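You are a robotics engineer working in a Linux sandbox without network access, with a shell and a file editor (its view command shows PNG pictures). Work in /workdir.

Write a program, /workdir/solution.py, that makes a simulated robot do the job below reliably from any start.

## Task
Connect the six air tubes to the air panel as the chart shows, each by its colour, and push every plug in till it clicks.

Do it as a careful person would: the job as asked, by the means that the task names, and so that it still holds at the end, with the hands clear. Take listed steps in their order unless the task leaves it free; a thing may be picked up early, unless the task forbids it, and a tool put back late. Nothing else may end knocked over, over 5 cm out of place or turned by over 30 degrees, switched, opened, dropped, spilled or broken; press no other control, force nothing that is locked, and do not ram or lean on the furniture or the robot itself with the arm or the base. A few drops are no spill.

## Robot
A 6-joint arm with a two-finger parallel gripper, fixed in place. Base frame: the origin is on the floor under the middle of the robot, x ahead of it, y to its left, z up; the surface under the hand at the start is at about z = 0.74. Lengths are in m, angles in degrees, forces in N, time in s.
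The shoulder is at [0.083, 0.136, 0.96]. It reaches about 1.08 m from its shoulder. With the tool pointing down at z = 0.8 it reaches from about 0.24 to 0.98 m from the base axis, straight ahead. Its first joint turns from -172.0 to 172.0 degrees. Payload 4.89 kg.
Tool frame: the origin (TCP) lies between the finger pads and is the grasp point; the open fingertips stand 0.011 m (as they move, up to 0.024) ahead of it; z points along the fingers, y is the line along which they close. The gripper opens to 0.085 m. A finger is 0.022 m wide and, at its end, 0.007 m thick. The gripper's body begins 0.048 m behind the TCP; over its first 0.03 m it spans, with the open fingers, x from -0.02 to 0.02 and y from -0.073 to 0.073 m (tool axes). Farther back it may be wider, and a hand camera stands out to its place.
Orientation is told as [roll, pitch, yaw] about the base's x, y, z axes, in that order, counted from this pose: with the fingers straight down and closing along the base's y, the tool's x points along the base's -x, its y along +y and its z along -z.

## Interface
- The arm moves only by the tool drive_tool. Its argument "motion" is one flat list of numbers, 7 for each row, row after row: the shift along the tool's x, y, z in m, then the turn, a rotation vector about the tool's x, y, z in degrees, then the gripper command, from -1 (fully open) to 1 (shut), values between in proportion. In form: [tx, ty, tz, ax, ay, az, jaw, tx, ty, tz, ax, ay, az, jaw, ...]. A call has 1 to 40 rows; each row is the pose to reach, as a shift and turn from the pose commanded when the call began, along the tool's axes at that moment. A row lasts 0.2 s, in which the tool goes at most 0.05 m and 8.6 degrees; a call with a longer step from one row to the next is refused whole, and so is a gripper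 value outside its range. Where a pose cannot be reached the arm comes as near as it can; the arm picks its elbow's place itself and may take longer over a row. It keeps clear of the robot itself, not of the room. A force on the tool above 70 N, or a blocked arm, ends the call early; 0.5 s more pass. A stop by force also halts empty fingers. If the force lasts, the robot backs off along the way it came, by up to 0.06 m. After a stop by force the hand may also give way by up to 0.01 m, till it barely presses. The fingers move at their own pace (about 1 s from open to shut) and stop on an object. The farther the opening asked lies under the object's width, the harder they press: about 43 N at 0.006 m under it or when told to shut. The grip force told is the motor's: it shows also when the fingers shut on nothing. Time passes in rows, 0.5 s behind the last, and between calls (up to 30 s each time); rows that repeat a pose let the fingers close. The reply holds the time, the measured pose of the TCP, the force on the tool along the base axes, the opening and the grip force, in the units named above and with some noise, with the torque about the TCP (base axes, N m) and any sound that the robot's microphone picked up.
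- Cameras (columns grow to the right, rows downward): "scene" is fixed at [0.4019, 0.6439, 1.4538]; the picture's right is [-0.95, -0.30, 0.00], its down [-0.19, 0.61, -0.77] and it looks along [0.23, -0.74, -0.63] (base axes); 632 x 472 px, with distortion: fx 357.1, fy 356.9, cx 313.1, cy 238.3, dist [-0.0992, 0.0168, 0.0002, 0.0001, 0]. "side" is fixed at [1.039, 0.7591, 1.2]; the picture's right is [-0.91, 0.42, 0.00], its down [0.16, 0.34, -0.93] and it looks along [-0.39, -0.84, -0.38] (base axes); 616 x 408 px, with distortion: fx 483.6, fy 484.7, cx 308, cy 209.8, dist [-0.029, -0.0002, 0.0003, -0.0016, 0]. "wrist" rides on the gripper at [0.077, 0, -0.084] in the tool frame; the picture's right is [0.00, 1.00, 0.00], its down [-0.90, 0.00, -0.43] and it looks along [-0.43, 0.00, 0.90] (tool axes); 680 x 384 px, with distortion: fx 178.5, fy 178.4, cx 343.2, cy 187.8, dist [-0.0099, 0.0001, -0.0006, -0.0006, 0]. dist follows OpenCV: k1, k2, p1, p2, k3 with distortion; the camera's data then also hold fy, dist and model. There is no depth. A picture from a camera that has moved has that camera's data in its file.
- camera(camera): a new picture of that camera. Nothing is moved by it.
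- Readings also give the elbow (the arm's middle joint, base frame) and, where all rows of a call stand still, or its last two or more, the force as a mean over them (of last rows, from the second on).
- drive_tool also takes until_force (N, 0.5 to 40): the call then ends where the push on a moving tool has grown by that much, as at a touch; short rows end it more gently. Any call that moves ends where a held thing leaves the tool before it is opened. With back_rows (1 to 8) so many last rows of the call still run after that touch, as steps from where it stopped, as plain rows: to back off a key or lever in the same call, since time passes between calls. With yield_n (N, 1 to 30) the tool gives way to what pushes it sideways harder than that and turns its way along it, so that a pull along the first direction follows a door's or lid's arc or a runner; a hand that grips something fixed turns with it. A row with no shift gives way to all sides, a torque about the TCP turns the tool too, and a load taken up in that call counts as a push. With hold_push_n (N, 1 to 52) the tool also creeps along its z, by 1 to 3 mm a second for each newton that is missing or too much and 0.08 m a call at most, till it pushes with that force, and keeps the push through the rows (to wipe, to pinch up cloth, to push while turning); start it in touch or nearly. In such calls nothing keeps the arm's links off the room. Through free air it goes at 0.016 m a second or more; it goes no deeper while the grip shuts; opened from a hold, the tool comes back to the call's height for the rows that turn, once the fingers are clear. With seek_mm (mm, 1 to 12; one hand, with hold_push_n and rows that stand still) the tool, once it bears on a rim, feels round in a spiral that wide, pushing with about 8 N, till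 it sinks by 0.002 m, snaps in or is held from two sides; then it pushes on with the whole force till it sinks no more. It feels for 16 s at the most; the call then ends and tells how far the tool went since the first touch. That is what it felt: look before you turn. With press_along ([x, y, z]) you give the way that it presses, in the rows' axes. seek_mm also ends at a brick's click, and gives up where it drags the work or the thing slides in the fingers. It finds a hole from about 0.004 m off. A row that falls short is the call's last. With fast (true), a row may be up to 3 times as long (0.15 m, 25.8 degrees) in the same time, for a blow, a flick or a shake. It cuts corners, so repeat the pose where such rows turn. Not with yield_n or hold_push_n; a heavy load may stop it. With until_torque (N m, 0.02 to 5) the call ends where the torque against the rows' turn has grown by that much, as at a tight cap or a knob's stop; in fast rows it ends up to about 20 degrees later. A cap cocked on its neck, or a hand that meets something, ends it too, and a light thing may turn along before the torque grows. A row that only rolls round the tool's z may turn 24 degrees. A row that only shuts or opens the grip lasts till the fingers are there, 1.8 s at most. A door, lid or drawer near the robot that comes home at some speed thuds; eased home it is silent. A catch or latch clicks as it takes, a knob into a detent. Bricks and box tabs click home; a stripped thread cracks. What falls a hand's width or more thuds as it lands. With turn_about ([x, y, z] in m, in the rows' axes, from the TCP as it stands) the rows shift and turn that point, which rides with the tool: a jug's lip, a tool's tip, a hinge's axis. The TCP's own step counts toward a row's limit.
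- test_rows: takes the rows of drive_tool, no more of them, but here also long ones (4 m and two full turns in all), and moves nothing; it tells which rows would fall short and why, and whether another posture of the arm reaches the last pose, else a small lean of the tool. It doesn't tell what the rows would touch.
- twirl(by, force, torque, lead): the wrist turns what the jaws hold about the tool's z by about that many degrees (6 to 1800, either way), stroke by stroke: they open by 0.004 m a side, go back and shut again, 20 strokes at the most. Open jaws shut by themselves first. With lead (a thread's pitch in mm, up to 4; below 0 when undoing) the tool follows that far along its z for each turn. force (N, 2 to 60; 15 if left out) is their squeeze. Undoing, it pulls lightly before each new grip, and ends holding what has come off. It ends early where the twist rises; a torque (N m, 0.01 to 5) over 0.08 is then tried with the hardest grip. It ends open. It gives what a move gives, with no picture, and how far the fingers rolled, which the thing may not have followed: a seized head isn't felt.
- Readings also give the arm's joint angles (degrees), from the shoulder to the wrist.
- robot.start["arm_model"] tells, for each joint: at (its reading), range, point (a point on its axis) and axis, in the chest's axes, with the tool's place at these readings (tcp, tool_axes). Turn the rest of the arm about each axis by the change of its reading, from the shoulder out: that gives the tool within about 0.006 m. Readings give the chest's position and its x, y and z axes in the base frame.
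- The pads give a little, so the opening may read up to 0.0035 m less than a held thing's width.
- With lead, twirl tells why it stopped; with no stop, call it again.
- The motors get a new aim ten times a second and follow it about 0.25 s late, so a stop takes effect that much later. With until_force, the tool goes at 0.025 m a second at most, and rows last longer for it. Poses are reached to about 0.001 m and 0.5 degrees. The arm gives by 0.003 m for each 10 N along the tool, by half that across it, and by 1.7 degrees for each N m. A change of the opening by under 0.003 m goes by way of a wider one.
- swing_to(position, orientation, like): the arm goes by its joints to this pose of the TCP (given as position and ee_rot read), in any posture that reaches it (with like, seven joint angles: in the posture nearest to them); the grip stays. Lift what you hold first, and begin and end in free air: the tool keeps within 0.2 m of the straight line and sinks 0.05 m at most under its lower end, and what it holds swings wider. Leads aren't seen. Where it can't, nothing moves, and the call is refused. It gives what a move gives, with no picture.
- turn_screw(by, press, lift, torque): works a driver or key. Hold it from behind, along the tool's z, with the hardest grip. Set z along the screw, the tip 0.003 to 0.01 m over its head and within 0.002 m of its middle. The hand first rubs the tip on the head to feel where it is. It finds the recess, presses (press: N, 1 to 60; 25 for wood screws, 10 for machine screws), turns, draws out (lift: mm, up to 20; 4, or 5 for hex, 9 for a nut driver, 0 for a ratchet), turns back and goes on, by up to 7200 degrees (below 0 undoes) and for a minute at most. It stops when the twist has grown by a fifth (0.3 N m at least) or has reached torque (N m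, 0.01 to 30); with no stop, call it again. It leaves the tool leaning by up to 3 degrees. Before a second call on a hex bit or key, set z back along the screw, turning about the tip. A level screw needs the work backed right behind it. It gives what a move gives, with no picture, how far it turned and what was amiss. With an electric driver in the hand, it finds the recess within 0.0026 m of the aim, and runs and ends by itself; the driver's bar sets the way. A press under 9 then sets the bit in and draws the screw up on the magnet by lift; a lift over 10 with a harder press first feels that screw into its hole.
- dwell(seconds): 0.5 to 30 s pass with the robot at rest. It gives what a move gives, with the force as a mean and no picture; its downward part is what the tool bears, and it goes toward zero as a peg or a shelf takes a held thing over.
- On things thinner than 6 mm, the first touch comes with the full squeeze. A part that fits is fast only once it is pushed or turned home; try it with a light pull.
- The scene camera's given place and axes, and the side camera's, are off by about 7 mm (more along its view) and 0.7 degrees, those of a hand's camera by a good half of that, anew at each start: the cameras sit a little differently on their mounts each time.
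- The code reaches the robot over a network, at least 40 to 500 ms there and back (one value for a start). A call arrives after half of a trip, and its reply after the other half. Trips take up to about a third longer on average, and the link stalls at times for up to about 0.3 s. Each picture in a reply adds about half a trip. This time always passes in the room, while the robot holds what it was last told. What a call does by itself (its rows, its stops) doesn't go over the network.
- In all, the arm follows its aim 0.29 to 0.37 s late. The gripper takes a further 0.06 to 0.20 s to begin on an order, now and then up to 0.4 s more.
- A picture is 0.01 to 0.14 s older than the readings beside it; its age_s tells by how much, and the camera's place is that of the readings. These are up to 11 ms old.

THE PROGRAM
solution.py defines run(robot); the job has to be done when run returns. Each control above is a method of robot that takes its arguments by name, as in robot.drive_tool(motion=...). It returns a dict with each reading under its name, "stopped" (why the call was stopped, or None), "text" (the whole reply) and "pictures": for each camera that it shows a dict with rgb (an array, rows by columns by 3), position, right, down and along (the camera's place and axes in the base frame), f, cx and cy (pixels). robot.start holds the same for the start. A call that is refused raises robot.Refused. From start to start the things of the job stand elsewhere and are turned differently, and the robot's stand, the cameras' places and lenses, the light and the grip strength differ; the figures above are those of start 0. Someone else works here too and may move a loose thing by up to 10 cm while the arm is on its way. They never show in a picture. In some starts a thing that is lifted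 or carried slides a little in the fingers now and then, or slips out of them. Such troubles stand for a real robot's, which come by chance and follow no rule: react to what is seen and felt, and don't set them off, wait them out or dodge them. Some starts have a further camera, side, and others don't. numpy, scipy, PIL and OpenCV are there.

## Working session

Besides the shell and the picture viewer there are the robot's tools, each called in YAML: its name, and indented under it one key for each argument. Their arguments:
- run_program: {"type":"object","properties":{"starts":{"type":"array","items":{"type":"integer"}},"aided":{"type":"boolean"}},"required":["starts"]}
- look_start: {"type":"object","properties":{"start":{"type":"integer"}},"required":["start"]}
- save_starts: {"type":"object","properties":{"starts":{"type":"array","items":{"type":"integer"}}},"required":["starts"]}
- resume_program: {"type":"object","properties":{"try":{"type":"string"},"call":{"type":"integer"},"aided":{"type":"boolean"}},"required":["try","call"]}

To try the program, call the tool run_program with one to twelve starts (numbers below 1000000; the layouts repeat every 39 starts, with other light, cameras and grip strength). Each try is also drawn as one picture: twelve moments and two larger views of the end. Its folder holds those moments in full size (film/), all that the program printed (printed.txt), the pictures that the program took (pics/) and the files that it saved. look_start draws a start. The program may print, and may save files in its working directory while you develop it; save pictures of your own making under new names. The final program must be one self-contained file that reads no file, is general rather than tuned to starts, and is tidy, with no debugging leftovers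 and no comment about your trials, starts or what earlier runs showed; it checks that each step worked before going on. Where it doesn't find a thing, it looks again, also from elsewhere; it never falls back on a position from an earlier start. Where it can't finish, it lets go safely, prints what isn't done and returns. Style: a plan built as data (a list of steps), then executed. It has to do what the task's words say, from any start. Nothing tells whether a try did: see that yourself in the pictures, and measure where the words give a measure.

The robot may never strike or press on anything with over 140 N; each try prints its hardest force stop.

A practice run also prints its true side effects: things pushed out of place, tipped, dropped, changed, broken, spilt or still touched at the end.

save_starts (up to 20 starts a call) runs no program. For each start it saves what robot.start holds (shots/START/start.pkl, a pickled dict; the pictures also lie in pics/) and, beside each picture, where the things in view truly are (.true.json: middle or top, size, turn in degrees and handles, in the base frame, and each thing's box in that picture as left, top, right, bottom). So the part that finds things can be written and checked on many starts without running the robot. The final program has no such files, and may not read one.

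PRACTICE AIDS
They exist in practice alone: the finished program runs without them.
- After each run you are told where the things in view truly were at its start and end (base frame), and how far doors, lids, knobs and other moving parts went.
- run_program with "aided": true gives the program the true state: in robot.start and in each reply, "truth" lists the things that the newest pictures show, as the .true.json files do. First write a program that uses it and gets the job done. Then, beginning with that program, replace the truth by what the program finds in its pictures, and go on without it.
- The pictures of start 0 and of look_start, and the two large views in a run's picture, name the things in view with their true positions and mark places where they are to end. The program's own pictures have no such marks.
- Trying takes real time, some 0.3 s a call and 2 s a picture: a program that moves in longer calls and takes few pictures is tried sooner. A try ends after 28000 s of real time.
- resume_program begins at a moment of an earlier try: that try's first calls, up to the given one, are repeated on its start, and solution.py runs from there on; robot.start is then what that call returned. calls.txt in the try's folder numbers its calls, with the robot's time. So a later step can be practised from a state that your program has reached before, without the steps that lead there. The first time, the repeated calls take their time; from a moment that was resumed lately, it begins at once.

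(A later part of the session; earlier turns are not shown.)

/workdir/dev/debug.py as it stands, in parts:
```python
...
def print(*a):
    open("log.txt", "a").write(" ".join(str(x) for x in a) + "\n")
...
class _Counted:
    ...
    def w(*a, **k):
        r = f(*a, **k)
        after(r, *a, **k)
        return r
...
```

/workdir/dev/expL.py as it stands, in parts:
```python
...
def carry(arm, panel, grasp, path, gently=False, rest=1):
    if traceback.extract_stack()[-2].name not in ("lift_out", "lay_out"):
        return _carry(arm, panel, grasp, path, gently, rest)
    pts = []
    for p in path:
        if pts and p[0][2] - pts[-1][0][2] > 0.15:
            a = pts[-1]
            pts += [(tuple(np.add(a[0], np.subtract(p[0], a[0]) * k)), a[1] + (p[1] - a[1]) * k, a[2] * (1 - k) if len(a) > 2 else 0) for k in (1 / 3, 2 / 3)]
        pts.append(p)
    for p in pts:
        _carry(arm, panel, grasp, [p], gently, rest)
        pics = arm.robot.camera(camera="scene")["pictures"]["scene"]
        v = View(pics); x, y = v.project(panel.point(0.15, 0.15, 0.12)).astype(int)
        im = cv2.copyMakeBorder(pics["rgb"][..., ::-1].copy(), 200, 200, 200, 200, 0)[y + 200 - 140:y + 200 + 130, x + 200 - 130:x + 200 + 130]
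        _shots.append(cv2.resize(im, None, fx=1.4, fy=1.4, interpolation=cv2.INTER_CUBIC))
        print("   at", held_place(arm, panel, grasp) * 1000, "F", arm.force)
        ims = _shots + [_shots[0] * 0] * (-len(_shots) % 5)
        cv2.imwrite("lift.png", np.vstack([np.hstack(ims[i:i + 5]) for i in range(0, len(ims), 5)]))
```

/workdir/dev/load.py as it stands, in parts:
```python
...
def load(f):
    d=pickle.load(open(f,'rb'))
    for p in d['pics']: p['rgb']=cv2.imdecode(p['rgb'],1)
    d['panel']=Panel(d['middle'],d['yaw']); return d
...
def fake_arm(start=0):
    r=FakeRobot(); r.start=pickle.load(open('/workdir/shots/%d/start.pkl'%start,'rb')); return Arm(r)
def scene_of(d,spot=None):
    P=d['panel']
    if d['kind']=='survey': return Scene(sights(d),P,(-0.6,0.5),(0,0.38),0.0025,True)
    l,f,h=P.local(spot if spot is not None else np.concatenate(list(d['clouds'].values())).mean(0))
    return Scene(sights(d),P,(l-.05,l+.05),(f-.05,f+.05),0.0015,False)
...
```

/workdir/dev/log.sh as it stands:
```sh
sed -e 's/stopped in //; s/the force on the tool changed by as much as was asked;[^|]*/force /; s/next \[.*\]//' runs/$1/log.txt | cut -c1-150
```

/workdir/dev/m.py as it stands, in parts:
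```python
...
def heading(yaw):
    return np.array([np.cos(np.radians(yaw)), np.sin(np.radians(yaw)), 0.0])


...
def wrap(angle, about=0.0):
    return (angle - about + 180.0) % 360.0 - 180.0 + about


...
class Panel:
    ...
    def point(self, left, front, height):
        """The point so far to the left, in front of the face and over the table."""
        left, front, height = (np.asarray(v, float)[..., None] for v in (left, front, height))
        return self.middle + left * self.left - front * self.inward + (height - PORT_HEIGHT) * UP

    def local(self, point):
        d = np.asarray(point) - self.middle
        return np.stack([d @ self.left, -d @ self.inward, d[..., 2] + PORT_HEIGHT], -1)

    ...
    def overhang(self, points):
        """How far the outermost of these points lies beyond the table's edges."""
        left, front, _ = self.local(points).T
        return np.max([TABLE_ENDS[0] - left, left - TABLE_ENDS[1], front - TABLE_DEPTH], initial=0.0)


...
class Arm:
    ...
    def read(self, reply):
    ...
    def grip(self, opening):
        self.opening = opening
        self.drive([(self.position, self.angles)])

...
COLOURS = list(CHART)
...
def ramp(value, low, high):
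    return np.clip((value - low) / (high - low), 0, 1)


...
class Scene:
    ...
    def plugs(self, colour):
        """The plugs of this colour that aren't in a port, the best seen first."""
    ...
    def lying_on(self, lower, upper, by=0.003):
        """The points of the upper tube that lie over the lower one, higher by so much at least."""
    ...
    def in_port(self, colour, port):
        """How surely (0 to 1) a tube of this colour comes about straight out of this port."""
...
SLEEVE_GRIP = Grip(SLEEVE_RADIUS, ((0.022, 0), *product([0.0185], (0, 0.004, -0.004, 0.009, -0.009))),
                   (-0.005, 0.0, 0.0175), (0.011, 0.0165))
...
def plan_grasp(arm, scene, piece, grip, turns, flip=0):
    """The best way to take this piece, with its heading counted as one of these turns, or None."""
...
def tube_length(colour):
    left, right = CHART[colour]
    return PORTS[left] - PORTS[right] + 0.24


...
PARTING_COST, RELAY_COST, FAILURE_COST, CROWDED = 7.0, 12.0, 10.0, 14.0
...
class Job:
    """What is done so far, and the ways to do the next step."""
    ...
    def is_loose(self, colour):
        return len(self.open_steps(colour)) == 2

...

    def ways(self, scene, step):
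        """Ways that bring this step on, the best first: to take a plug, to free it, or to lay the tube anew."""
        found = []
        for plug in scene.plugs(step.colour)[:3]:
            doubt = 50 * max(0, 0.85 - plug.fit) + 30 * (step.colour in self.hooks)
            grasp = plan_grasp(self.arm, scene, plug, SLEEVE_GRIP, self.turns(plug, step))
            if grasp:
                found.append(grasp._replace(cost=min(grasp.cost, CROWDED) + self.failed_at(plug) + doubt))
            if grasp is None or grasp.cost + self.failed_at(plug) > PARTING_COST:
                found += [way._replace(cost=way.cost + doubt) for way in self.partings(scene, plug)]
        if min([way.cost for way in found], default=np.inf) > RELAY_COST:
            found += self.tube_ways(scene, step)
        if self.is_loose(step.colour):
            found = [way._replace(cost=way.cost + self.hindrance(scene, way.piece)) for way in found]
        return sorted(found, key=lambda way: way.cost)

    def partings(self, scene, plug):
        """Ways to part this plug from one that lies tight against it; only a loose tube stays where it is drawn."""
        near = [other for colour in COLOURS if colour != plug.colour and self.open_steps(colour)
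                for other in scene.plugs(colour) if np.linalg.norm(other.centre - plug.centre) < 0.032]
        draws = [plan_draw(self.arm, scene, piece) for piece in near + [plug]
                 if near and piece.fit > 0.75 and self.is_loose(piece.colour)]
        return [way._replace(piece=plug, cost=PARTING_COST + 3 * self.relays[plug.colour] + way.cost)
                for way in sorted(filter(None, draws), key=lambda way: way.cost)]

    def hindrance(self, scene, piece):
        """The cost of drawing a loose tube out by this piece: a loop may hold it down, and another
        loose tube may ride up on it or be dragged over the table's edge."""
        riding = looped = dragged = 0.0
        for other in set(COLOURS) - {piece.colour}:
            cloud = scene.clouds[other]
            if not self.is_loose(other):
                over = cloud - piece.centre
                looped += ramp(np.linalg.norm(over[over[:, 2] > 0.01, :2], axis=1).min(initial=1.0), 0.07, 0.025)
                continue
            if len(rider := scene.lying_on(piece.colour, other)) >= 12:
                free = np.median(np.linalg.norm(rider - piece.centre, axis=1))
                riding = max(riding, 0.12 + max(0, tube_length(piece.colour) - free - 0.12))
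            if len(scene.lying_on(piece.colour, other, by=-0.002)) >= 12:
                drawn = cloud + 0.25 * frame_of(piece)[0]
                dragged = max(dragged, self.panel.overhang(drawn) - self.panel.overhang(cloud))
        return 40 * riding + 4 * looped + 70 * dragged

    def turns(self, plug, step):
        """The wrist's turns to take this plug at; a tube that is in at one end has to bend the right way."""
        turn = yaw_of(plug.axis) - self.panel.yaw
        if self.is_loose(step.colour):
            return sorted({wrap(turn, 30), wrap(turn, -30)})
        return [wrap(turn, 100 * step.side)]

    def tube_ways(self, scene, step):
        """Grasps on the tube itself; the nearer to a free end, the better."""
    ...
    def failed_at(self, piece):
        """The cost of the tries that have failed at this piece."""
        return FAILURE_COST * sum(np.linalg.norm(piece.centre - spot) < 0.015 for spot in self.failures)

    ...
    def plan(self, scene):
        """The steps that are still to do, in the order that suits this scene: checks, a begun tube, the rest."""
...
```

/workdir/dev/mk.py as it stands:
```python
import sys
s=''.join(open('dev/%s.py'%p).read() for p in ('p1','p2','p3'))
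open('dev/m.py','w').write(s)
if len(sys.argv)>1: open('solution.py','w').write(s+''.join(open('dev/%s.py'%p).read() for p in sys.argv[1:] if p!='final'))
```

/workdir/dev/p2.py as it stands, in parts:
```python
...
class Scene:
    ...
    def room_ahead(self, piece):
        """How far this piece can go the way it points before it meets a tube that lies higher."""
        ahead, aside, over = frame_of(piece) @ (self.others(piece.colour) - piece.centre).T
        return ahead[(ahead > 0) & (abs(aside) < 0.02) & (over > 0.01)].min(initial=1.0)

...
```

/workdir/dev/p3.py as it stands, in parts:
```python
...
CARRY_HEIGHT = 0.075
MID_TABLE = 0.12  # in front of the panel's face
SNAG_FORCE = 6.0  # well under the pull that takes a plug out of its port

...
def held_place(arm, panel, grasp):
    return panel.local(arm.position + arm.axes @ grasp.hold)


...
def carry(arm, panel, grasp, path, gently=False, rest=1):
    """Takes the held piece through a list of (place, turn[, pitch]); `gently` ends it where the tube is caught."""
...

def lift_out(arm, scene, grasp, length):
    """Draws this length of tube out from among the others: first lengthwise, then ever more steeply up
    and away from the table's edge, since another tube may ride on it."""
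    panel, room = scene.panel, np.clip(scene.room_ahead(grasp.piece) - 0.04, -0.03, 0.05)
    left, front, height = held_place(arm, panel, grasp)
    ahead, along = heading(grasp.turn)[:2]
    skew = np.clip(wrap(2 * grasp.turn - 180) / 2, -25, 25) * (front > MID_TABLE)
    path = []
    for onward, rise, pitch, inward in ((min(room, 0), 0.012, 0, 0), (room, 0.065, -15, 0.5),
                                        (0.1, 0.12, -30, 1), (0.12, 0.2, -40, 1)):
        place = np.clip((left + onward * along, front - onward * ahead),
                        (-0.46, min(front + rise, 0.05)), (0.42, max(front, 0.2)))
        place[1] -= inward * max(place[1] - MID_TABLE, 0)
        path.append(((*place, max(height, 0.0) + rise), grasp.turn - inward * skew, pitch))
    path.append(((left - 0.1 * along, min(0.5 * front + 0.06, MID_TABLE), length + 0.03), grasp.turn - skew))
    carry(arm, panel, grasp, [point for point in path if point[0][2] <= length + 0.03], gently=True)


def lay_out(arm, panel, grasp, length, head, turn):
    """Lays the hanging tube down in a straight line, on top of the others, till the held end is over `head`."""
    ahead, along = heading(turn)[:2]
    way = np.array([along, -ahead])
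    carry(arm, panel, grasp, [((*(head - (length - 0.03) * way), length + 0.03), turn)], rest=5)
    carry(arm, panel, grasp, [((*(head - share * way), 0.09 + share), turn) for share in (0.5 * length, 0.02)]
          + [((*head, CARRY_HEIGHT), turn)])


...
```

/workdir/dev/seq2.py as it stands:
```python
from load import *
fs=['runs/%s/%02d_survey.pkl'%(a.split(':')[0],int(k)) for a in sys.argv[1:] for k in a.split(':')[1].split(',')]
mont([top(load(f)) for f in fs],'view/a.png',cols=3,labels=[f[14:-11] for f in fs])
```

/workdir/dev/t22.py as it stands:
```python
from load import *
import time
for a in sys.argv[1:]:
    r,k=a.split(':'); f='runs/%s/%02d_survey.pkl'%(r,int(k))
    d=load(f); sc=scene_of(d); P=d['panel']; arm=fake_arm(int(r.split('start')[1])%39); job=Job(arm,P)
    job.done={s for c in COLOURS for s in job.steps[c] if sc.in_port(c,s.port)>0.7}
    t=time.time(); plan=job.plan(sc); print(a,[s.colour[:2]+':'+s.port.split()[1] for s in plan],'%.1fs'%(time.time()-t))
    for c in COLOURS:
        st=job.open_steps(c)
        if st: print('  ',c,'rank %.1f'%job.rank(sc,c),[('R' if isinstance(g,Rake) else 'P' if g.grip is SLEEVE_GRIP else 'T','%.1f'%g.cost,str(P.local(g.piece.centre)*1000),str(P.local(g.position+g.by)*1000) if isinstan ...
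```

View /workdir/view/a.png

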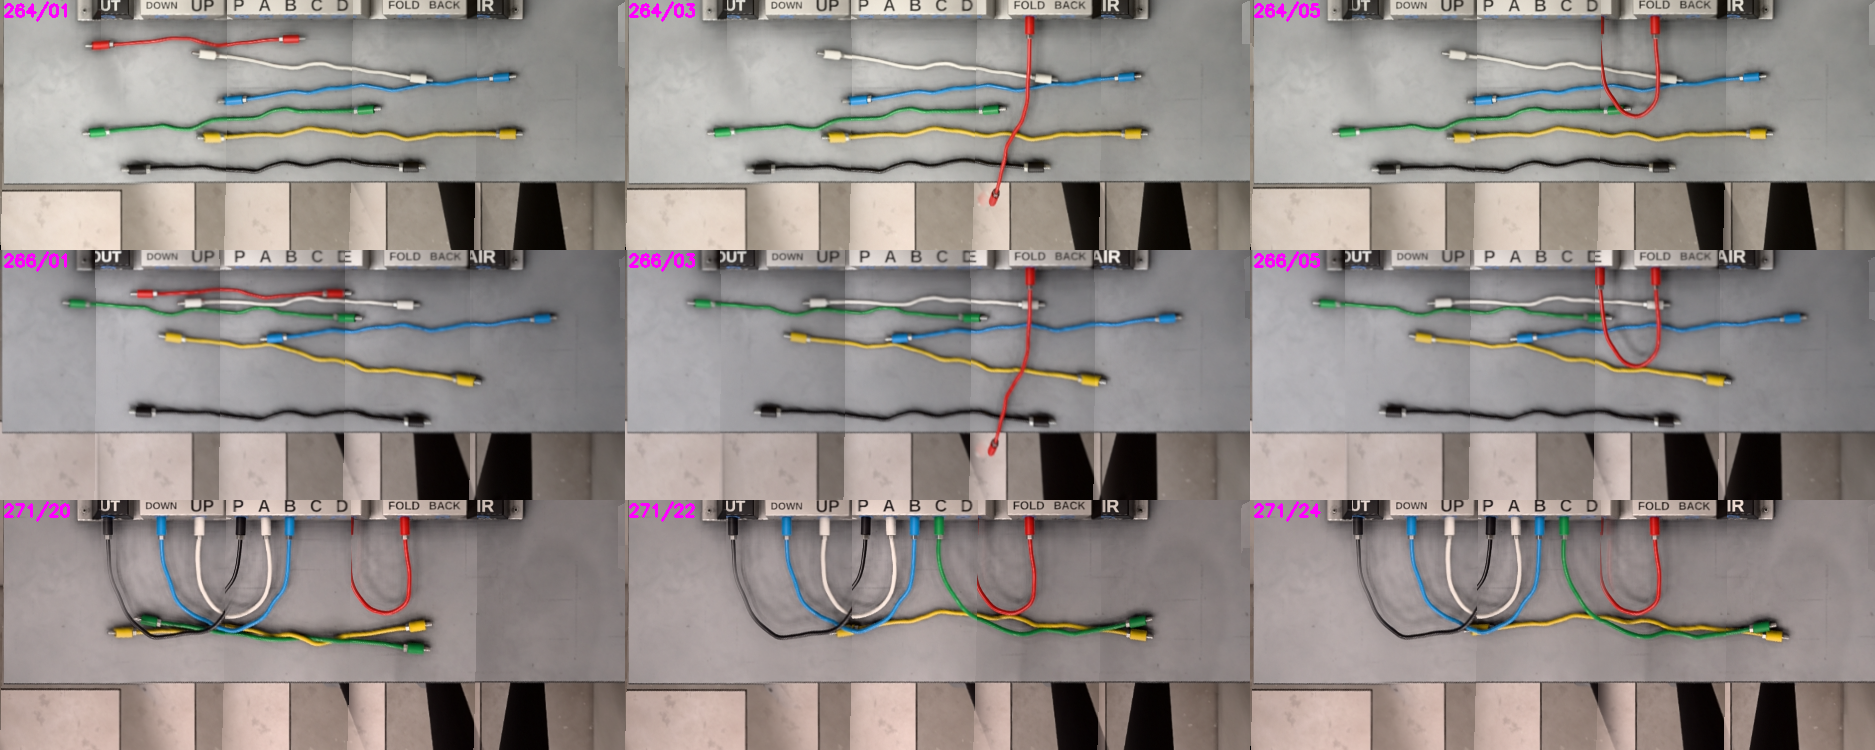

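```bash
cd /workdir; cp dev/m.py dev/m_old.py; python3 - <<'E'
s=open('dev/p3.py').read()
old=s[s.index('    def hindrance'):s.index('    def turns')]
new='''    def hindrance(self, scene, piece):
        """The cost of drawing a loose tube out by this piece: a loop may hold it down, and another loose
        tube may be dragged off the table or ride up on it, the higher the nearer to the piece it lies."""
        panel, riding, looped, dragged = self.panel, 0.0, 0.0, 0.0
        for other in set(COLOURS) - {piece.colour}:
            cloud = scene.clouds[other]
            if not self.is_loose(other):
                over = cloud - piece.centre
                looped += ramp(np.linalg.norm(over[over[:, 2] > 0.01, :2], axis=1).min(initial=1.0), 0.07, 0.025)
                continue
            if len(rider := scene.lying_on(piece.colour, other)) >= 12:
                free = np.percentile(np.linalg.norm(rider - piece.centre, axis=1), 35)
                riding = max(riding, 0.12, tube_length(piece.colour) - free)
            if len(crossing := scene.lying_on(piece.colour, other, by=-0.002)) >= 12:
                pull = np.clip(max((piece.centre - crossing) @ panel.left, key=abs), -0.25, 0.25)
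                dragged = max(dragged, panel.overhang(cloud + pull * panel.left) - panel.overhang(cloud))
        return 40 * riding + 400 * max(0, riding - 0.27) + 4 * looped + 70 * dragged

'''
s=s.replace(old,new)
old=s[s.index('    def ways'):s.index('    def partings')]
new='''    def ways(self, scene, step):
        """Ways that bring this step on, the best first: to take a plug, to free it, or to lay the tube anew."""
        found = []
        for plug in scene.plugs(step.colour)[:3]:
            doubt = 50 * max(0, 0.85 - plug.fit) + 30 * (step.colour in self.hooks) + self.hindrance(scene, plug)
            grasp = plan_grasp(self.arm, scene, plug, SLEEVE_GRIP, self.turns(plug, step))
            if grasp:
                found.append(grasp._replace(cost=min(grasp.cost, CROWDED) + self.failed_at(plug) + doubt))
            if grasp is None or grasp.cost + self.failed_at(plug) > PARTING_COST:
                found += [way._replace(cost=way.cost + doubt) for way in self.partings(scene, plug)]
        if min([way.cost for way in found], default=np.inf) > RELAY_COST:
            found += [way._replace(cost=way.cost + self.hindrance(scene, way.piece)) for way in self.tube_ways(scene, step)]
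        return sorted(found, key=lambda way: way.cost)

'''
s=s.replace(old,new)
s=s.replace('''        panel, riding, looped, dragged = self.panel, 0.0, 0.0, 0.0
''','''        if not self.is_loose(piece.colour):
            return 0.0
        panel, riding, looped, dragged = self.panel, 0.0, 0.0, 0.0
''')
open('dev/p3.py','w').write(s)
E
python3 dev/mk.py; cat > dev/t43.py <<'E'
from load import *
import m,m_old,re
def desc(P,w): return '%s %s %.1f %s'%(w.piece.colour,'R' if hasattr(w,'by') else 'P' if w.grip.radius>0.005 else 'T',w.cost,np.round(P.local(w.piece.centre)[:2]*1000))
for r in sys.argv[1:]:
    log=open('runs/%s/log.txt'%r).read(); seen=set()
    arm=fake_arm(int(r.split('start')[1])%39)
    for k,c in re.findall(r'^(\d\d) (\w+) ',log,re.M):
        if c in seen or len(seen)>=5: continue
        seen.add(c)
        d=load('runs/%s/%s_survey.pkl'%(r,k)); sc=scene_of(d); P=d['panel']
        out=[]
        for M in (m_old,m):
            job=M.Job(arm,P); job.done={s for c in COLOURS for s in job.steps[c] if sc.in_port(c,s.port)>0.7}
            st=job.plan(sc)[0]; w=job.ways(sc,st); out.append(w[0] if w else None)
        if out[0] and out[1] and (np.linalg.norm(out[0].piece.centre-out[1].piece.centre)>0.01 or out[1].cost>14): print(r,k,desc(P,out[0]),'->',desc(P,out[1]),flush=True)
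E
L=$(ls runs | grep -E '^(028|029|032|035)'); (python3 dev/t43.py $(echo "$L" | head -16) > /tmp/a.txt 2>&1 &  python3 dev/t43.py $(echo "$L" | tail -16) > /tmp/b.txt 2>&1; wait); cat /tmp/a.txt /tmp/b.txt; python3 dev/t22.py 035_start286:1 032_start260:17 | cut -c1-200
```

```text
028_start237 09 yellow P 0.0 [-225.  179.] -> black P 8.0 [328.  80.]
028_start238 05 white P 15.7 [-188.   33.] -> white P 15.8 [-188.   33.]
029_start256 19 blue P 13.9 [309. 141.] -> blue P 14.0 [309. 141.]
032_start260 01 white P 0.0 [92. 76.] -> red P 6.9 [312. 107.]
032_start260 17 green P 14.4 [-25.  80.] -> black P 32.7 [ 3. 76.]
032_start267 12 white R 20.4 [-170.   10.] -> white R 20.4 [-170.   10.]
032_start267 16 white R 20.3 [-168.   10.] -> white R 20.3 [-168.   10.]
032_start267 18 white R 20.0 [-182.   10.] -> white R 20.0 [-182.   10.]
032_start267 23 white R 21.0 [-179.   12.] -> white R 21.0 [-179.   12.]
035_start271 20 green P 10.2 [-185.  211.] -> yellow P 8.3 [-188.  175.]
035_start286:1 ['gr:C', 'gr:BACK', 'wh:A', 'wh:UP', 'bl:OUT', 'bl:P', 're:FOLD', 're:E', 'ye:D', 'ye:AIR', 'bl:DOWN', 'bl:B'] 2.4s
   black rank -0.4 [('P', '6.6', '[335.1 173.    5.3]', (86, '[0. 0.]', '[-5.   0.  17.5]')), ('P', '51.1', '[-100.9  214.2    5.8]', (-94, '[0. 0.]', '[-5.   0.  17.5]'))]
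   blue rank 2.5 [('P', '6.0', '[-235.9   86.2    6.3]', (-69, '[0. 0.]', '[-5.   0.  17.5]')), ('P', '39.5', '[174.  112.4   7. ]', (64, '[10.   4.3]', '[-5.  0. 20.]'))]
   white rank -16.4 [('P', '2.3', '[-282.3   28.5    8.1]', (-91, '[14. -4.]', '[-5.   0.  20.8]')), ('P', '5.7', '[59.8 24.9  8.1]', (86, '[-14.  -5.]', '[-5.  0. 21.]'))]
   red rank 0.8 [('P', '0.0', '[244.1  77.4   6.2]', (90, '[0. 0.]', '[-5.   0.  17.5]')), ('P', '0.0', '[-61.   77.6   6.4]', (-89, '[0. 0.]', '[-5.   0.  17.5]'))]
   green rank -22.6 [('P', '6.5', '[-68.2 318.5 -17. ]', (-152, '[-10.   23.6]', '[-5.   0.  17.5]')), ('P', '44.2', '[266.2 118.8   5.9]', (86, '[0. 0.]', '[-5.   0.  17.5]'))]
   yellow rank 2.0 [('P', '4.9', '[-359.8  155.     6.2]', (-78, '[0. 0.]', '[-5.   0.  17.5]')), ('P', '63.5', '[108.7 197.6   7.4]', (93, '[0. 0.]', '[-5.   0.  17.5]'))]
032_start260:17 ['bl:OUT', 'bl:P', 'gr:C', 'gr:BACK'] 1.1s
   black rank 14.6 [('P', '32.7', '[ 2.6 76.1  7.3]', (-69, '[14.  0.]', '[-1.   0.  20.7]')), ('T', '36.7', '[42.7 92.1  5.6]', (-62, '[10.  -2.8]', '[ 0.   0.  21.2]'))]
   green rank 29.1 [('P', '50.3', '[387.6 188.7   6.3]', (101, '[ 10.2 -11.8]', '[ 4.   0.  21.1]')), ('T', '55.9', '[128.8 112.7   6.9]', (-58, '[-14.    6.1]', '[ 0.   0.  21.4]'))]
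```

```bash
cd /workdir; echo "032 260 1" > dev/resume.txt; sed -i 's/panel.point(0.15, 0.15, 0.12)/panel.point(0.0, 0.15, 0.12)/; s/x + 200 - 130:x + 200 + 130/x + 200 - 150:x + 200 + 150/; s/fx=1.4, fy=1.4/fx=1.25, fy=1.25/' dev/expL.py; python3 dev/mk.py debug expR expL
```

```text
(no output)
```

resume_program:
  try: "032_start260"
  call: 380

```text
start 260: the program ran to its end; ended at 944 s after 38 calls; force stops 0; side effects: none; picture: runs/036_start260/film.png
truly, at the start (base frame, m): black air tube middle [0.748, -0.021, 0.749]; black plug middle [0.845, 0.177, 0.747], turned 158.0 degrees; black plug middle [0.649, -0.218, 0.749], turned -20.0 degrees; blue air tube middle [0.778, -0.101, 0.743]; blue plug middle [0.928, 0.056, 0.747], turned -45.0 degrees; blue plug middle [0.627, -0.258, 0.747], turned -48.0 degrees; white air tube middle [0.677, -0.161, 0.744]; white plug middle [0.786, -0.027, 0.747], turned 144.0 degrees; white plug middle [0.565, -0.293, 0.747], turned -44.0 degrees; red air tube middle [0.847, 0.012, 0.747]; red plug middle [0.917, 0.15, 0.747], turned 152.0 degrees; red plug middle [0.779, -0.127, 0.748], turned -51.0 degrees; green air tube middle [0.71, -0.087, 0.748]; green plug middle [0.825, 0.096, 0.747], turned -33.0 degrees; green plug middle [0.581, -0.259, 0.747], turned 137.0 degrees; yellow air tube middle [0.573, -0.061, 0.743]
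truly, at the end (base frame, m): black air tube middle [0.813, 0.1, 0.749]; black plug middle [0.914, 0.297, 0.747], turned 156.0 degrees; black plug middle [0.716, -0.098, 0.748], turned -25.0 degrees; blue air tube middle [0.771, 0.015, 0.767]; blue plug middle [0.921, 0.016, 0.776], turned 54.0 degrees; blue plug middle [0.776, -0.129, 0.776], turned -131.0 degrees; white air tube middle [0.781, 0.004, 0.771]; white plug middle [0.801, -0.104, 0.776], turned -133.0 degrees; white plug middle [0.882, -0.023, 0.776], turned -118.0 degrees; red air tube middle [0.611, -0.176, 0.772]; red plug middle [0.645, -0.26, 0.776], turned 45.0 degrees; red plug middle [0.702, -0.203, 0.776], turned 38.0 degrees; green air tube middle [0.801, 0.07, 0.748]; green plug middle [0.91, 0.257, 0.747], turned 148.0 degrees; green plug middle [0.69, -0.115, 0.747], turned -34.0 degrees; yellow air tube middle [0.552, -0.194, 0.765]
Not done: black to REGULATOR OUT, black to VALVE P, green to VALVE C, green to FLAP BACK. rounds 1 82 s
```

```bash
cd /workdir; sh dev/log.sh 036_start260 | cut -c1-200; echo "032 260 4" > dev/resume.txt
```

```text
01 black REGULATOR OUT call 20  
     ! call 31 ['lay_anew', 'rake'] row 19: force | heard None F [ 0.  -0.3  0.3] [-21.3  82.2  37.7]
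   RAKE [-21.   81.4  23.6] to [-79.8  69.4  23.6] cost 18.0
Not done: black to REGULATOR OUT, black to VALVE P, green to VALVE C, green to FLAP BACK.
```

resume_program:
  try: "032_start260"
  call: 380

```text
start 260: the program ran to its end; ended at 1220 s after 174 calls; force stops 0; side effects: air green a on the floor; air green b on the floor; picture: runs/037_start260/film.png
truly, at the start (base frame, m): black air tube middle [0.748, -0.021, 0.749]; black plug middle [0.845, 0.177, 0.747], turned 158.0 degrees; black plug middle [0.649, -0.218, 0.749], turned -20.0 degrees; blue air tube middle [0.778, -0.101, 0.743]; blue plug middle [0.928, 0.056, 0.747], turned -45.0 degrees; blue plug middle [0.627, -0.258, 0.747], turned -48.0 degrees; white air tube middle [0.677, -0.161, 0.744]; white plug middle [0.786, -0.027, 0.747], turned 144.0 degrees; white plug middle [0.565, -0.293, 0.747], turned -44.0 degrees; red air tube middle [0.847, 0.012, 0.747]; red plug middle [0.917, 0.15, 0.747], turned 152.0 degrees; red plug middle [0.779, -0.127, 0.748], turned -51.0 degrees; green air tube middle [0.71, -0.087, 0.748]; green plug middle [0.825, 0.096, 0.747], turned -33.0 degrees; green plug middle [0.581, -0.259, 0.747], turned 137.0 degrees; yellow air tube middle [0.573, -0.061, 0.743]
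truly, at the end (base frame, m): black air tube middle [0.821, 0.068, 0.784]; black plug middle [0.976, 0.071, 0.776], turned 87.0 degrees; blue air tube middle [0.771, 0.008, 0.78]; blue plug middle [0.92, 0.016, 0.776], turned 6.0 degrees; blue plug middle [0.776, -0.128, 0.775], turned 84.0 degrees; white air tube middle [0.782, 0.004, 0.777]; white plug middle [0.801, -0.104, 0.776], turned -127.0 degrees; white plug middle [0.882, -0.022, 0.776], turned -134.0 degrees; red air tube middle [0.615, -0.172, 0.771]; red plug middle [0.645, -0.26, 0.776], turned 44.0 degrees; red plug middle [0.702, -0.202, 0.776], turned 42.0 degrees; green air tube middle [0.439, 0.246, 0.004]; green plug middle [0.534, 0.051, 0.007], turned 31.0 degrees; green plug middle [0.376, 0.452, 0.007], turned -169.0 degrees; yellow air tube middle [0.552, -0.194, 0.764]; yellow plug middle [0.551, -0.353, 0.776], turned 51.0 degrees
Not done: green to VALVE C, green to FLAP BACK. rounds 4 444 s
```

```bash
cd /workdir; sh dev/log.sh 037_start260 | cut -c1-200
```

```text
01 black REGULATOR OUT call 20  
     ! call 31 ['lay_anew', 'rake'] row 19: force | heard None F [0.4 0.1 1.4] [-21.6  82.1  37.6]
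   RAKE [-20.9  81.3  23.6] to [-79.7  69.1  23.6] cost 18.0
03 black REGULATOR OUT call 57  
   pick TUBE [37.6 92.1  5.6] fit 1.00 turn -66 pitch -5.1 cost 39.6 rp [ 0.  -5.1] open 14.0 [ 0.   0.  19.2]
   hold [ 0.7  0.  23.6] width 5.0
   at [ 63.3 105.1  16. ] F [-0.7 -0.1  0. ]
   at [ 66.  101.6  67.7] F [-1.3 -0.1 -1.3]
     ! call 66 ['carry', 'carry'] row 7: force | heard None F [ 2.3  2.5 -2.8] [  6.   77.  121.6]
REGULATOR OUT: the black tube is caught
     ! call 68 ['set_down'] row 16: force | heard None F [-1.7  1.7  1.8] [64.2 91.9 35.2]
   set down [64.8 92.1 11.6]
     ! call 71 ['attempt', 'let_go']  | heard thud F [-0.2 -0.7  0. ] [ 65.4  91.7 150.2]
04 black REGULATOR OUT call 91  
   pick plug [ -4.5 112.1   6.8] fit 0.94 turn -73 pitch -0.1 cost 0.1 rp [0. 0.] open 18.5 [-5.   0.  17.5]
   at [ -5.  112.7  17.2] F [-0.5 -0.7  0.4]
   at [-29.3 103.8  71.5] F [-0.2  0.3 -0.5]
   at [-102.4   83.7  125.8] F [-0.6 -0.2  0.2]
   at [-116.8   77.8  206.5] F [-0.8  0.9 -0.1]
   at [-50.9  90.1 297.4] F [ 0.  -0.3 -1. ]
   at [ 21.  102.8 390.6] F [ 1.1 -0.2 -0.5]
     ! call 116 ['carry', 'carry']  | heard thud, thud F [ 0.7 -0.6 -0.1] [ 98.1 118.7 502.7]
   at [ 92.9 117.  483.1] F [ 0.7 -0.6 -0.1]
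   at [-72.4 134.5 481.1] F [ 0.   0.  -0.4]
   at [121.7 139.  316.5] F [ 0.3 -0.2  0.9]
   at [330.7 139.5 109.6] F [-1.  -0.7  0.4]
   at [349.4 137.5  75.3] F [-0.9 -0.1 -0.4]
   push True [ 0.1 10.9  0.1] roll 7 w 13.5
06 black VALVE P call 153  
   pick plug [-68.6 106.2  37. ] fit 1.19 turn -85 pitch 15.2 cost 0.6 rp [ 0.  15.2] open 18.5 [-9.   0.  17.5]
   push True [ 0.3 11.4 -1.2] roll -0 w 13.2
Not done: green to VALVE C, green to FLAP BACK.
```

View /workdir/runs/037_start260/lift.png

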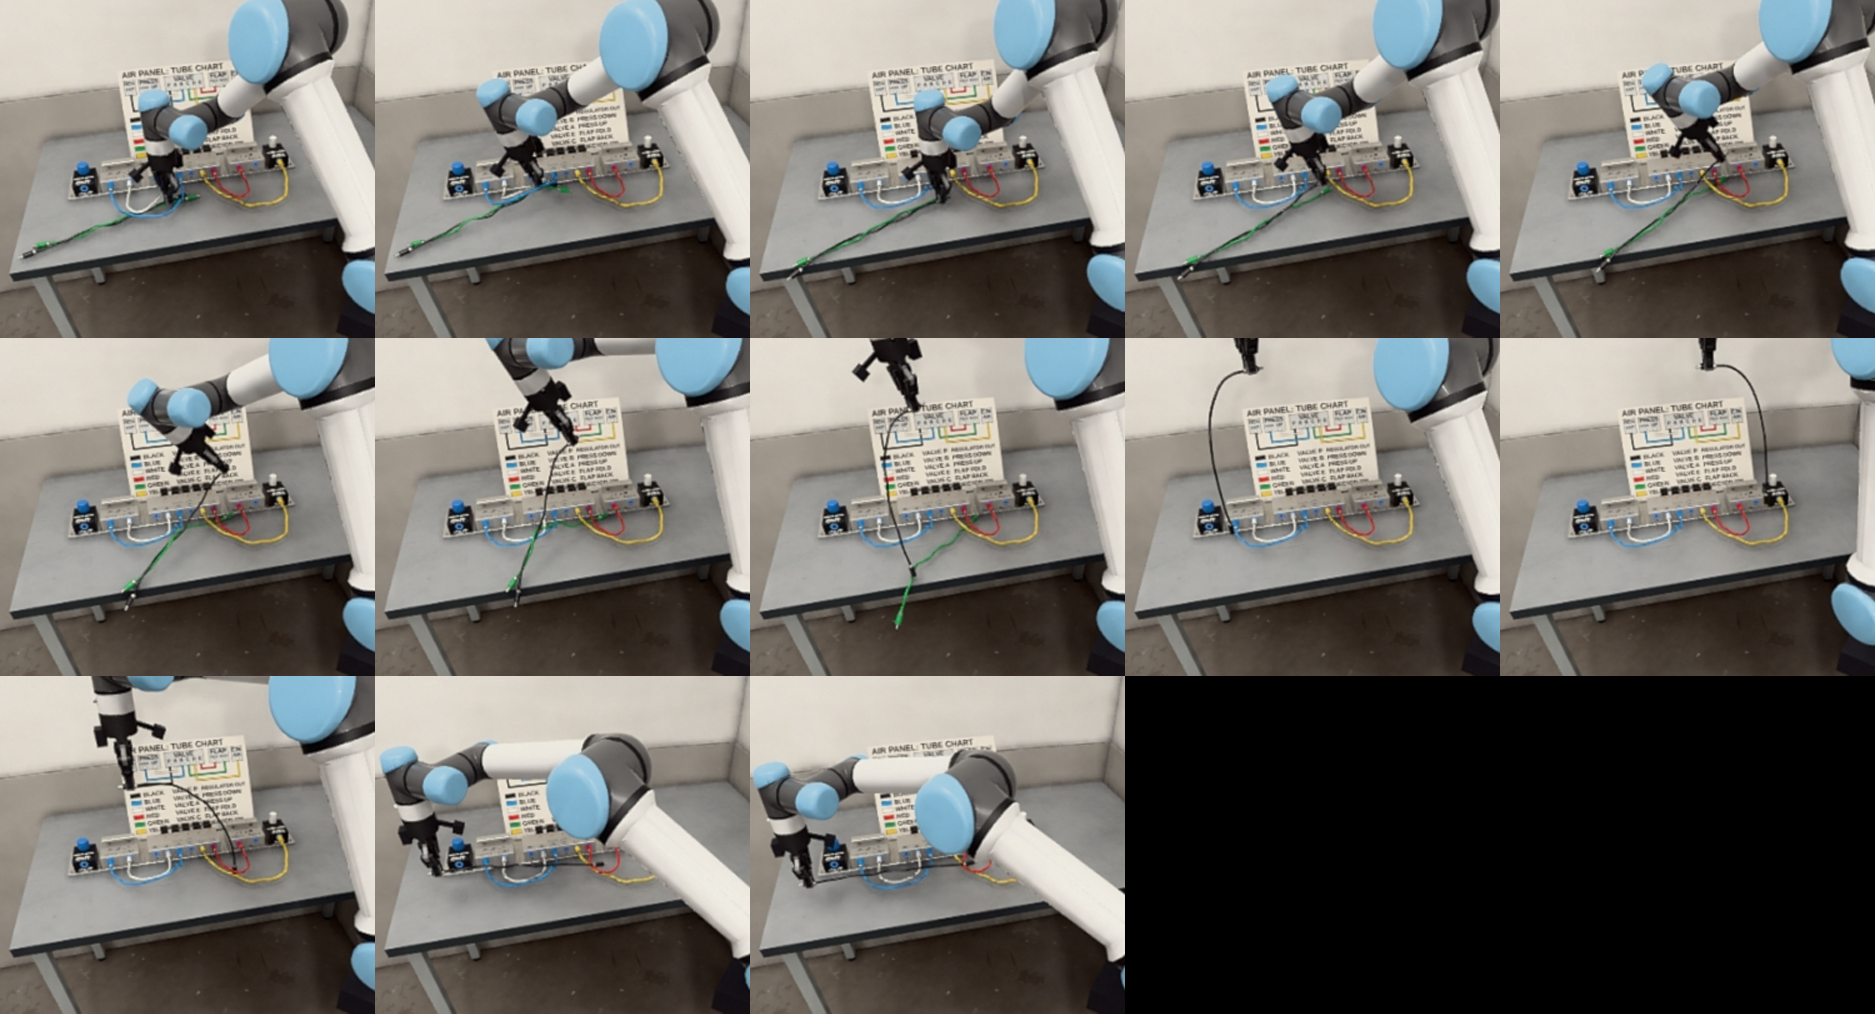

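```bash
cd /workdir; python3 - <<'E'
s=open('dev/p3.py').read()
old=s[s.index('def lift_out'):s.index('def lay_out')]
new='''def lift_out(arm, scene, grasp, length):
    """Draws this length of tube out from among the others: first lengthwise, then ever more steeply up.
    It is brought in line with the panel on the way, so that it sweeps no other tube off the table."""
    panel, room = scene.panel, np.clip(scene.room_ahead(grasp.piece) - 0.04, -0.03, 0.05)
    left, front, height = held_place(arm, panel, grasp)
    ahead, along = heading(grasp.turn)[:2]
    lane = np.clip(np.median(panel.local(scene.clouds[grasp.piece.colour])[:, 1]), 0.05, 0.17)
    skew, path = np.clip(wrap(2 * grasp.turn - 180) / 2, -25, 25), []
    for onward, rise, pitch, share in ((min(room, 0), 0.012, 0, 0), (room, 0.065, -15, 0.5),
                                       (0.1, 0.12, -30, 1), (0.12, 0.2, -40, 1)):
        place = np.clip((left + onward * along, front - onward * ahead),
                        (-0.46, min(front + rise, 0.05)), (0.42, max(front, 0.2)))
        place[1] += share * (lane - place[1])
        path.append(((*place, max(height, 0.0) + rise), grasp.turn - share * skew, pitch))
    path.append(((left - 0.1 * along, 0.5 * lane + 0.06, length + 0.03), grasp.turn - skew))
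    carry(arm, panel, grasp, [point for point in path if point[0][2] <= length + 0.03], gently=True)


'''
s=s.replace(old,new).replace("MID_TABLE = 0.12  # in front of the panel's face\n","")
open('dev/p3.py','w').write(s)
E
echo "032 260 1" > dev/resume.txt; python3 dev/mk.py debug expR expL; wc -l runs/037_start260/calls.txt; sed -n '448,453p;469,473p' runs/037_start260/calls.txt
```

```text
554 runs/037_start260/calls.txt
448 1006.7 s drive_tool
449 1008.6 s drive_tool
450 1010.3 s drive_tool
451 1011.8 s drive_tool
452 1014.9 s drive_tool
453 1015.2 s camera
469 1040.3 s camera
470 1042.8 s drive_tool
471 1043.0 s camera
472 1048.2 s drive_tool
473 1048.4 s camera
```

resume_program:
  try: "037_start260"
  call: 471

```text
start 260: the program ran to its end; ended at 1175 s after 63 calls; force stops 0; side effects: none; picture: runs/038_start260/film.png
truly, at the start (base frame, m): black air tube middle [0.748, -0.021, 0.749]; black plug middle [0.845, 0.177, 0.747], turned 158.0 degrees; black plug middle [0.649, -0.218, 0.749], turned -20.0 degrees; blue air tube middle [0.778, -0.101, 0.743]; blue plug middle [0.928, 0.056, 0.747], turned -45.0 degrees; blue plug middle [0.627, -0.258, 0.747], turned -48.0 degrees; white air tube middle [0.677, -0.161, 0.744]; white plug middle [0.786, -0.027, 0.747], turned 144.0 degrees; white plug middle [0.565, -0.293, 0.747], turned -44.0 degrees; red air tube middle [0.847, 0.012, 0.747]; red plug middle [0.917, 0.15, 0.747], turned 152.0 degrees; red plug middle [0.779, -0.127, 0.748], turned -51.0 degrees; green air tube middle [0.71, -0.087, 0.748]; green plug middle [0.825, 0.096, 0.747], turned -33.0 degrees; green plug middle [0.581, -0.259, 0.747], turned 137.0 degrees; yellow air tube middle [0.573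, -0.061, 0.743]
truly, at the end (base frame, m): black air tube middle [0.793, 0.032, 0.793]; black plug middle [0.646, -0.12, 0.779], turned -103.0 degrees; black plug middle [0.976, 0.071, 0.776], turned 142.0 degrees; blue air tube middle [0.771, 0.009, 0.78]; blue plug middle [0.92, 0.016, 0.776], turned 16.0 degrees; blue plug middle [0.776, -0.128, 0.775], turned 76.0 degrees; white air tube middle [0.782, 0.004, 0.78]; white plug middle [0.801, -0.104, 0.776], turned -127.0 degrees; white plug middle [0.882, -0.022, 0.776], turned -132.0 degrees; red air tube middle [0.616, -0.171, 0.77]; red plug middle [0.645, -0.26, 0.776], turned 44.0 degrees; red plug middle [0.702, -0.202, 0.776], turned 41.0 degrees; green air tube middle [0.583, 0.095, 0.645]; green plug middle [0.562, 0.148, 0.445], turned 47.0 degrees; green plug middle [0.631, -0.045, 0.748], turned -162.0 degrees; yellow air tube middle [0.552, -0.194, 0.763]
Not done: black to VALVE P, green to VALVE C, green to FLAP BACK. rounds 1 136 s
```

```bash
cd /workdir; sh dev/log.sh 038_start260 | cut -c1-200; python3 dev/seq2.py 037_start260:1,3,4
```

```text
01 black REGULATOR OUT call 20  
   pick plug [ -3.1 112.5   6.5] fit 0.97 turn -73 pitch 0.0 cost 0.0 rp [0. 0.] open 22.0 [-5.   0.  17.5]
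   at [ -3.1 111.9  18.1] F [-0.5  0.4  0.8]
   at [-32.3 137.3  71.2] F [-1.   0.9 -0.5]
   at [-100.   169.8  125.4] F [-1.1  0.3  0.6]
   at [-114.2  170.1  208.1] F [-0.1 -0.6 -0.2]
   at [-49.  162.3 296.5] F [-0.2 -0.2  0.6]
   at [ 23.9 153.7 391.1] F [ 0.6  0.2 -0.7]
   at [ 90.  145.7 482.6] F [0.1 0.3 0.2]
   at [-70.  133.2 483.1] F [ 0.2  0.1 -0. ]
   at [122.4 138.4 314.8] F [-0.1  0.3 -0.3]
   at [329.2 137.8 110.2] F [-1.2 -0.2 -0.5]
   at [351.9 139.6  74.6] F [-0.6 -0.8 -0.9]
   push True [ 0.  12.7  0.7] roll 7 w 13.7
Not done: black to VALVE P, green to VALVE C, green to FLAP BACK.
```

View /workdir/runs/038_start260/lift.png

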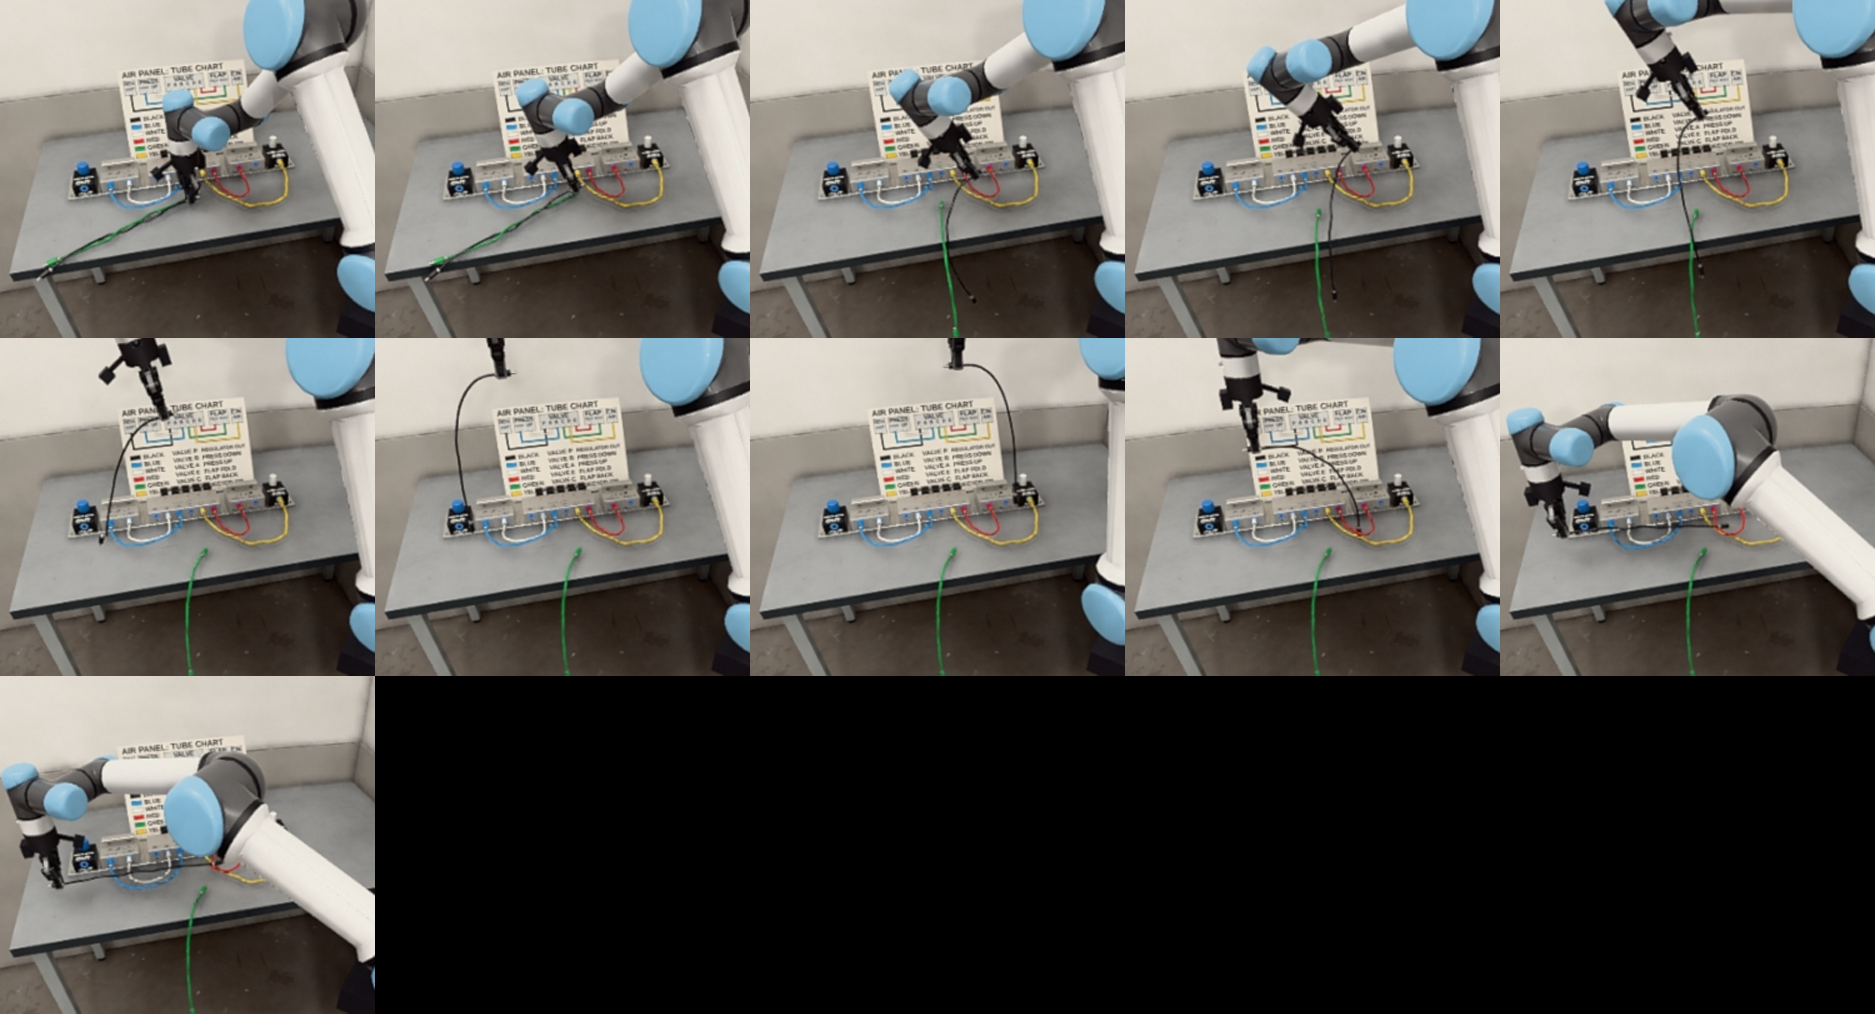

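View /workdir/view/a.png

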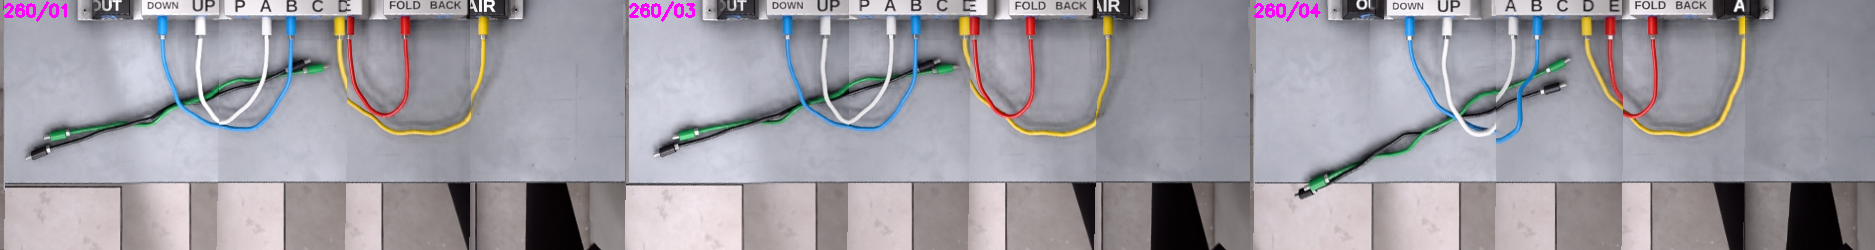

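```bash
cd /workdir; python3 - <<'E'
s=open('dev/p3.py').read()
old=s[s.index('def lift_out'):s.index('def lay_out')]
new='''def lift_out(arm, scene, grasp, length):
    """Draws this length of tube out from among the others: first lengthwise, then ever more steeply up.
    An end near the table's edge is steered inward, since another tube may ride on it."""
    panel, room = scene.panel, np.clip(scene.room_ahead(grasp.piece) - 0.04, -0.03, 0.05)
    left, front, height = held_place(arm, panel, grasp)
    ahead, along = heading(grasp.turn)[:2]
    lane = np.clip(np.median(panel.local(scene.clouds[grasp.piece.colour])[:, 1]), 0.12, 0.17)
    skew, path = np.clip(wrap(2 * grasp.turn - 180) / 2, -25, 25) * (front > lane), []
    for onward, rise, pitch, share in ((min(room, 0), 0.012, 0, 0), (room, 0.065, -15, 0.5),
                                       (0.1, 0.12, -30, 1), (0.12, 0.2, -40, 1)):
        place = np.clip((left + onward * along, front - onward * ahead),
                        (-0.46, min(front + rise, 0.05)), (0.42, max(front, 0.2)))
        place[1] -= share * max(place[1] - lane, 0)
        path.append(((*place, max(height, 0.0) + rise), grasp.turn - share * skew, pitch))
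    path.append(((left - 0.1 * along, 0.5 * min(front, lane) + 0.06, length + 0.03), grasp.turn - skew))
    carry(arm, panel, grasp, [point for point in path if point[0][2] <= length + 0.03], gently=True)


'''
s=s.replace(old,new)
open('dev/p3.py','w').write(s)
E
python3 dev/mk.py debug
```

```text
(no output)
```

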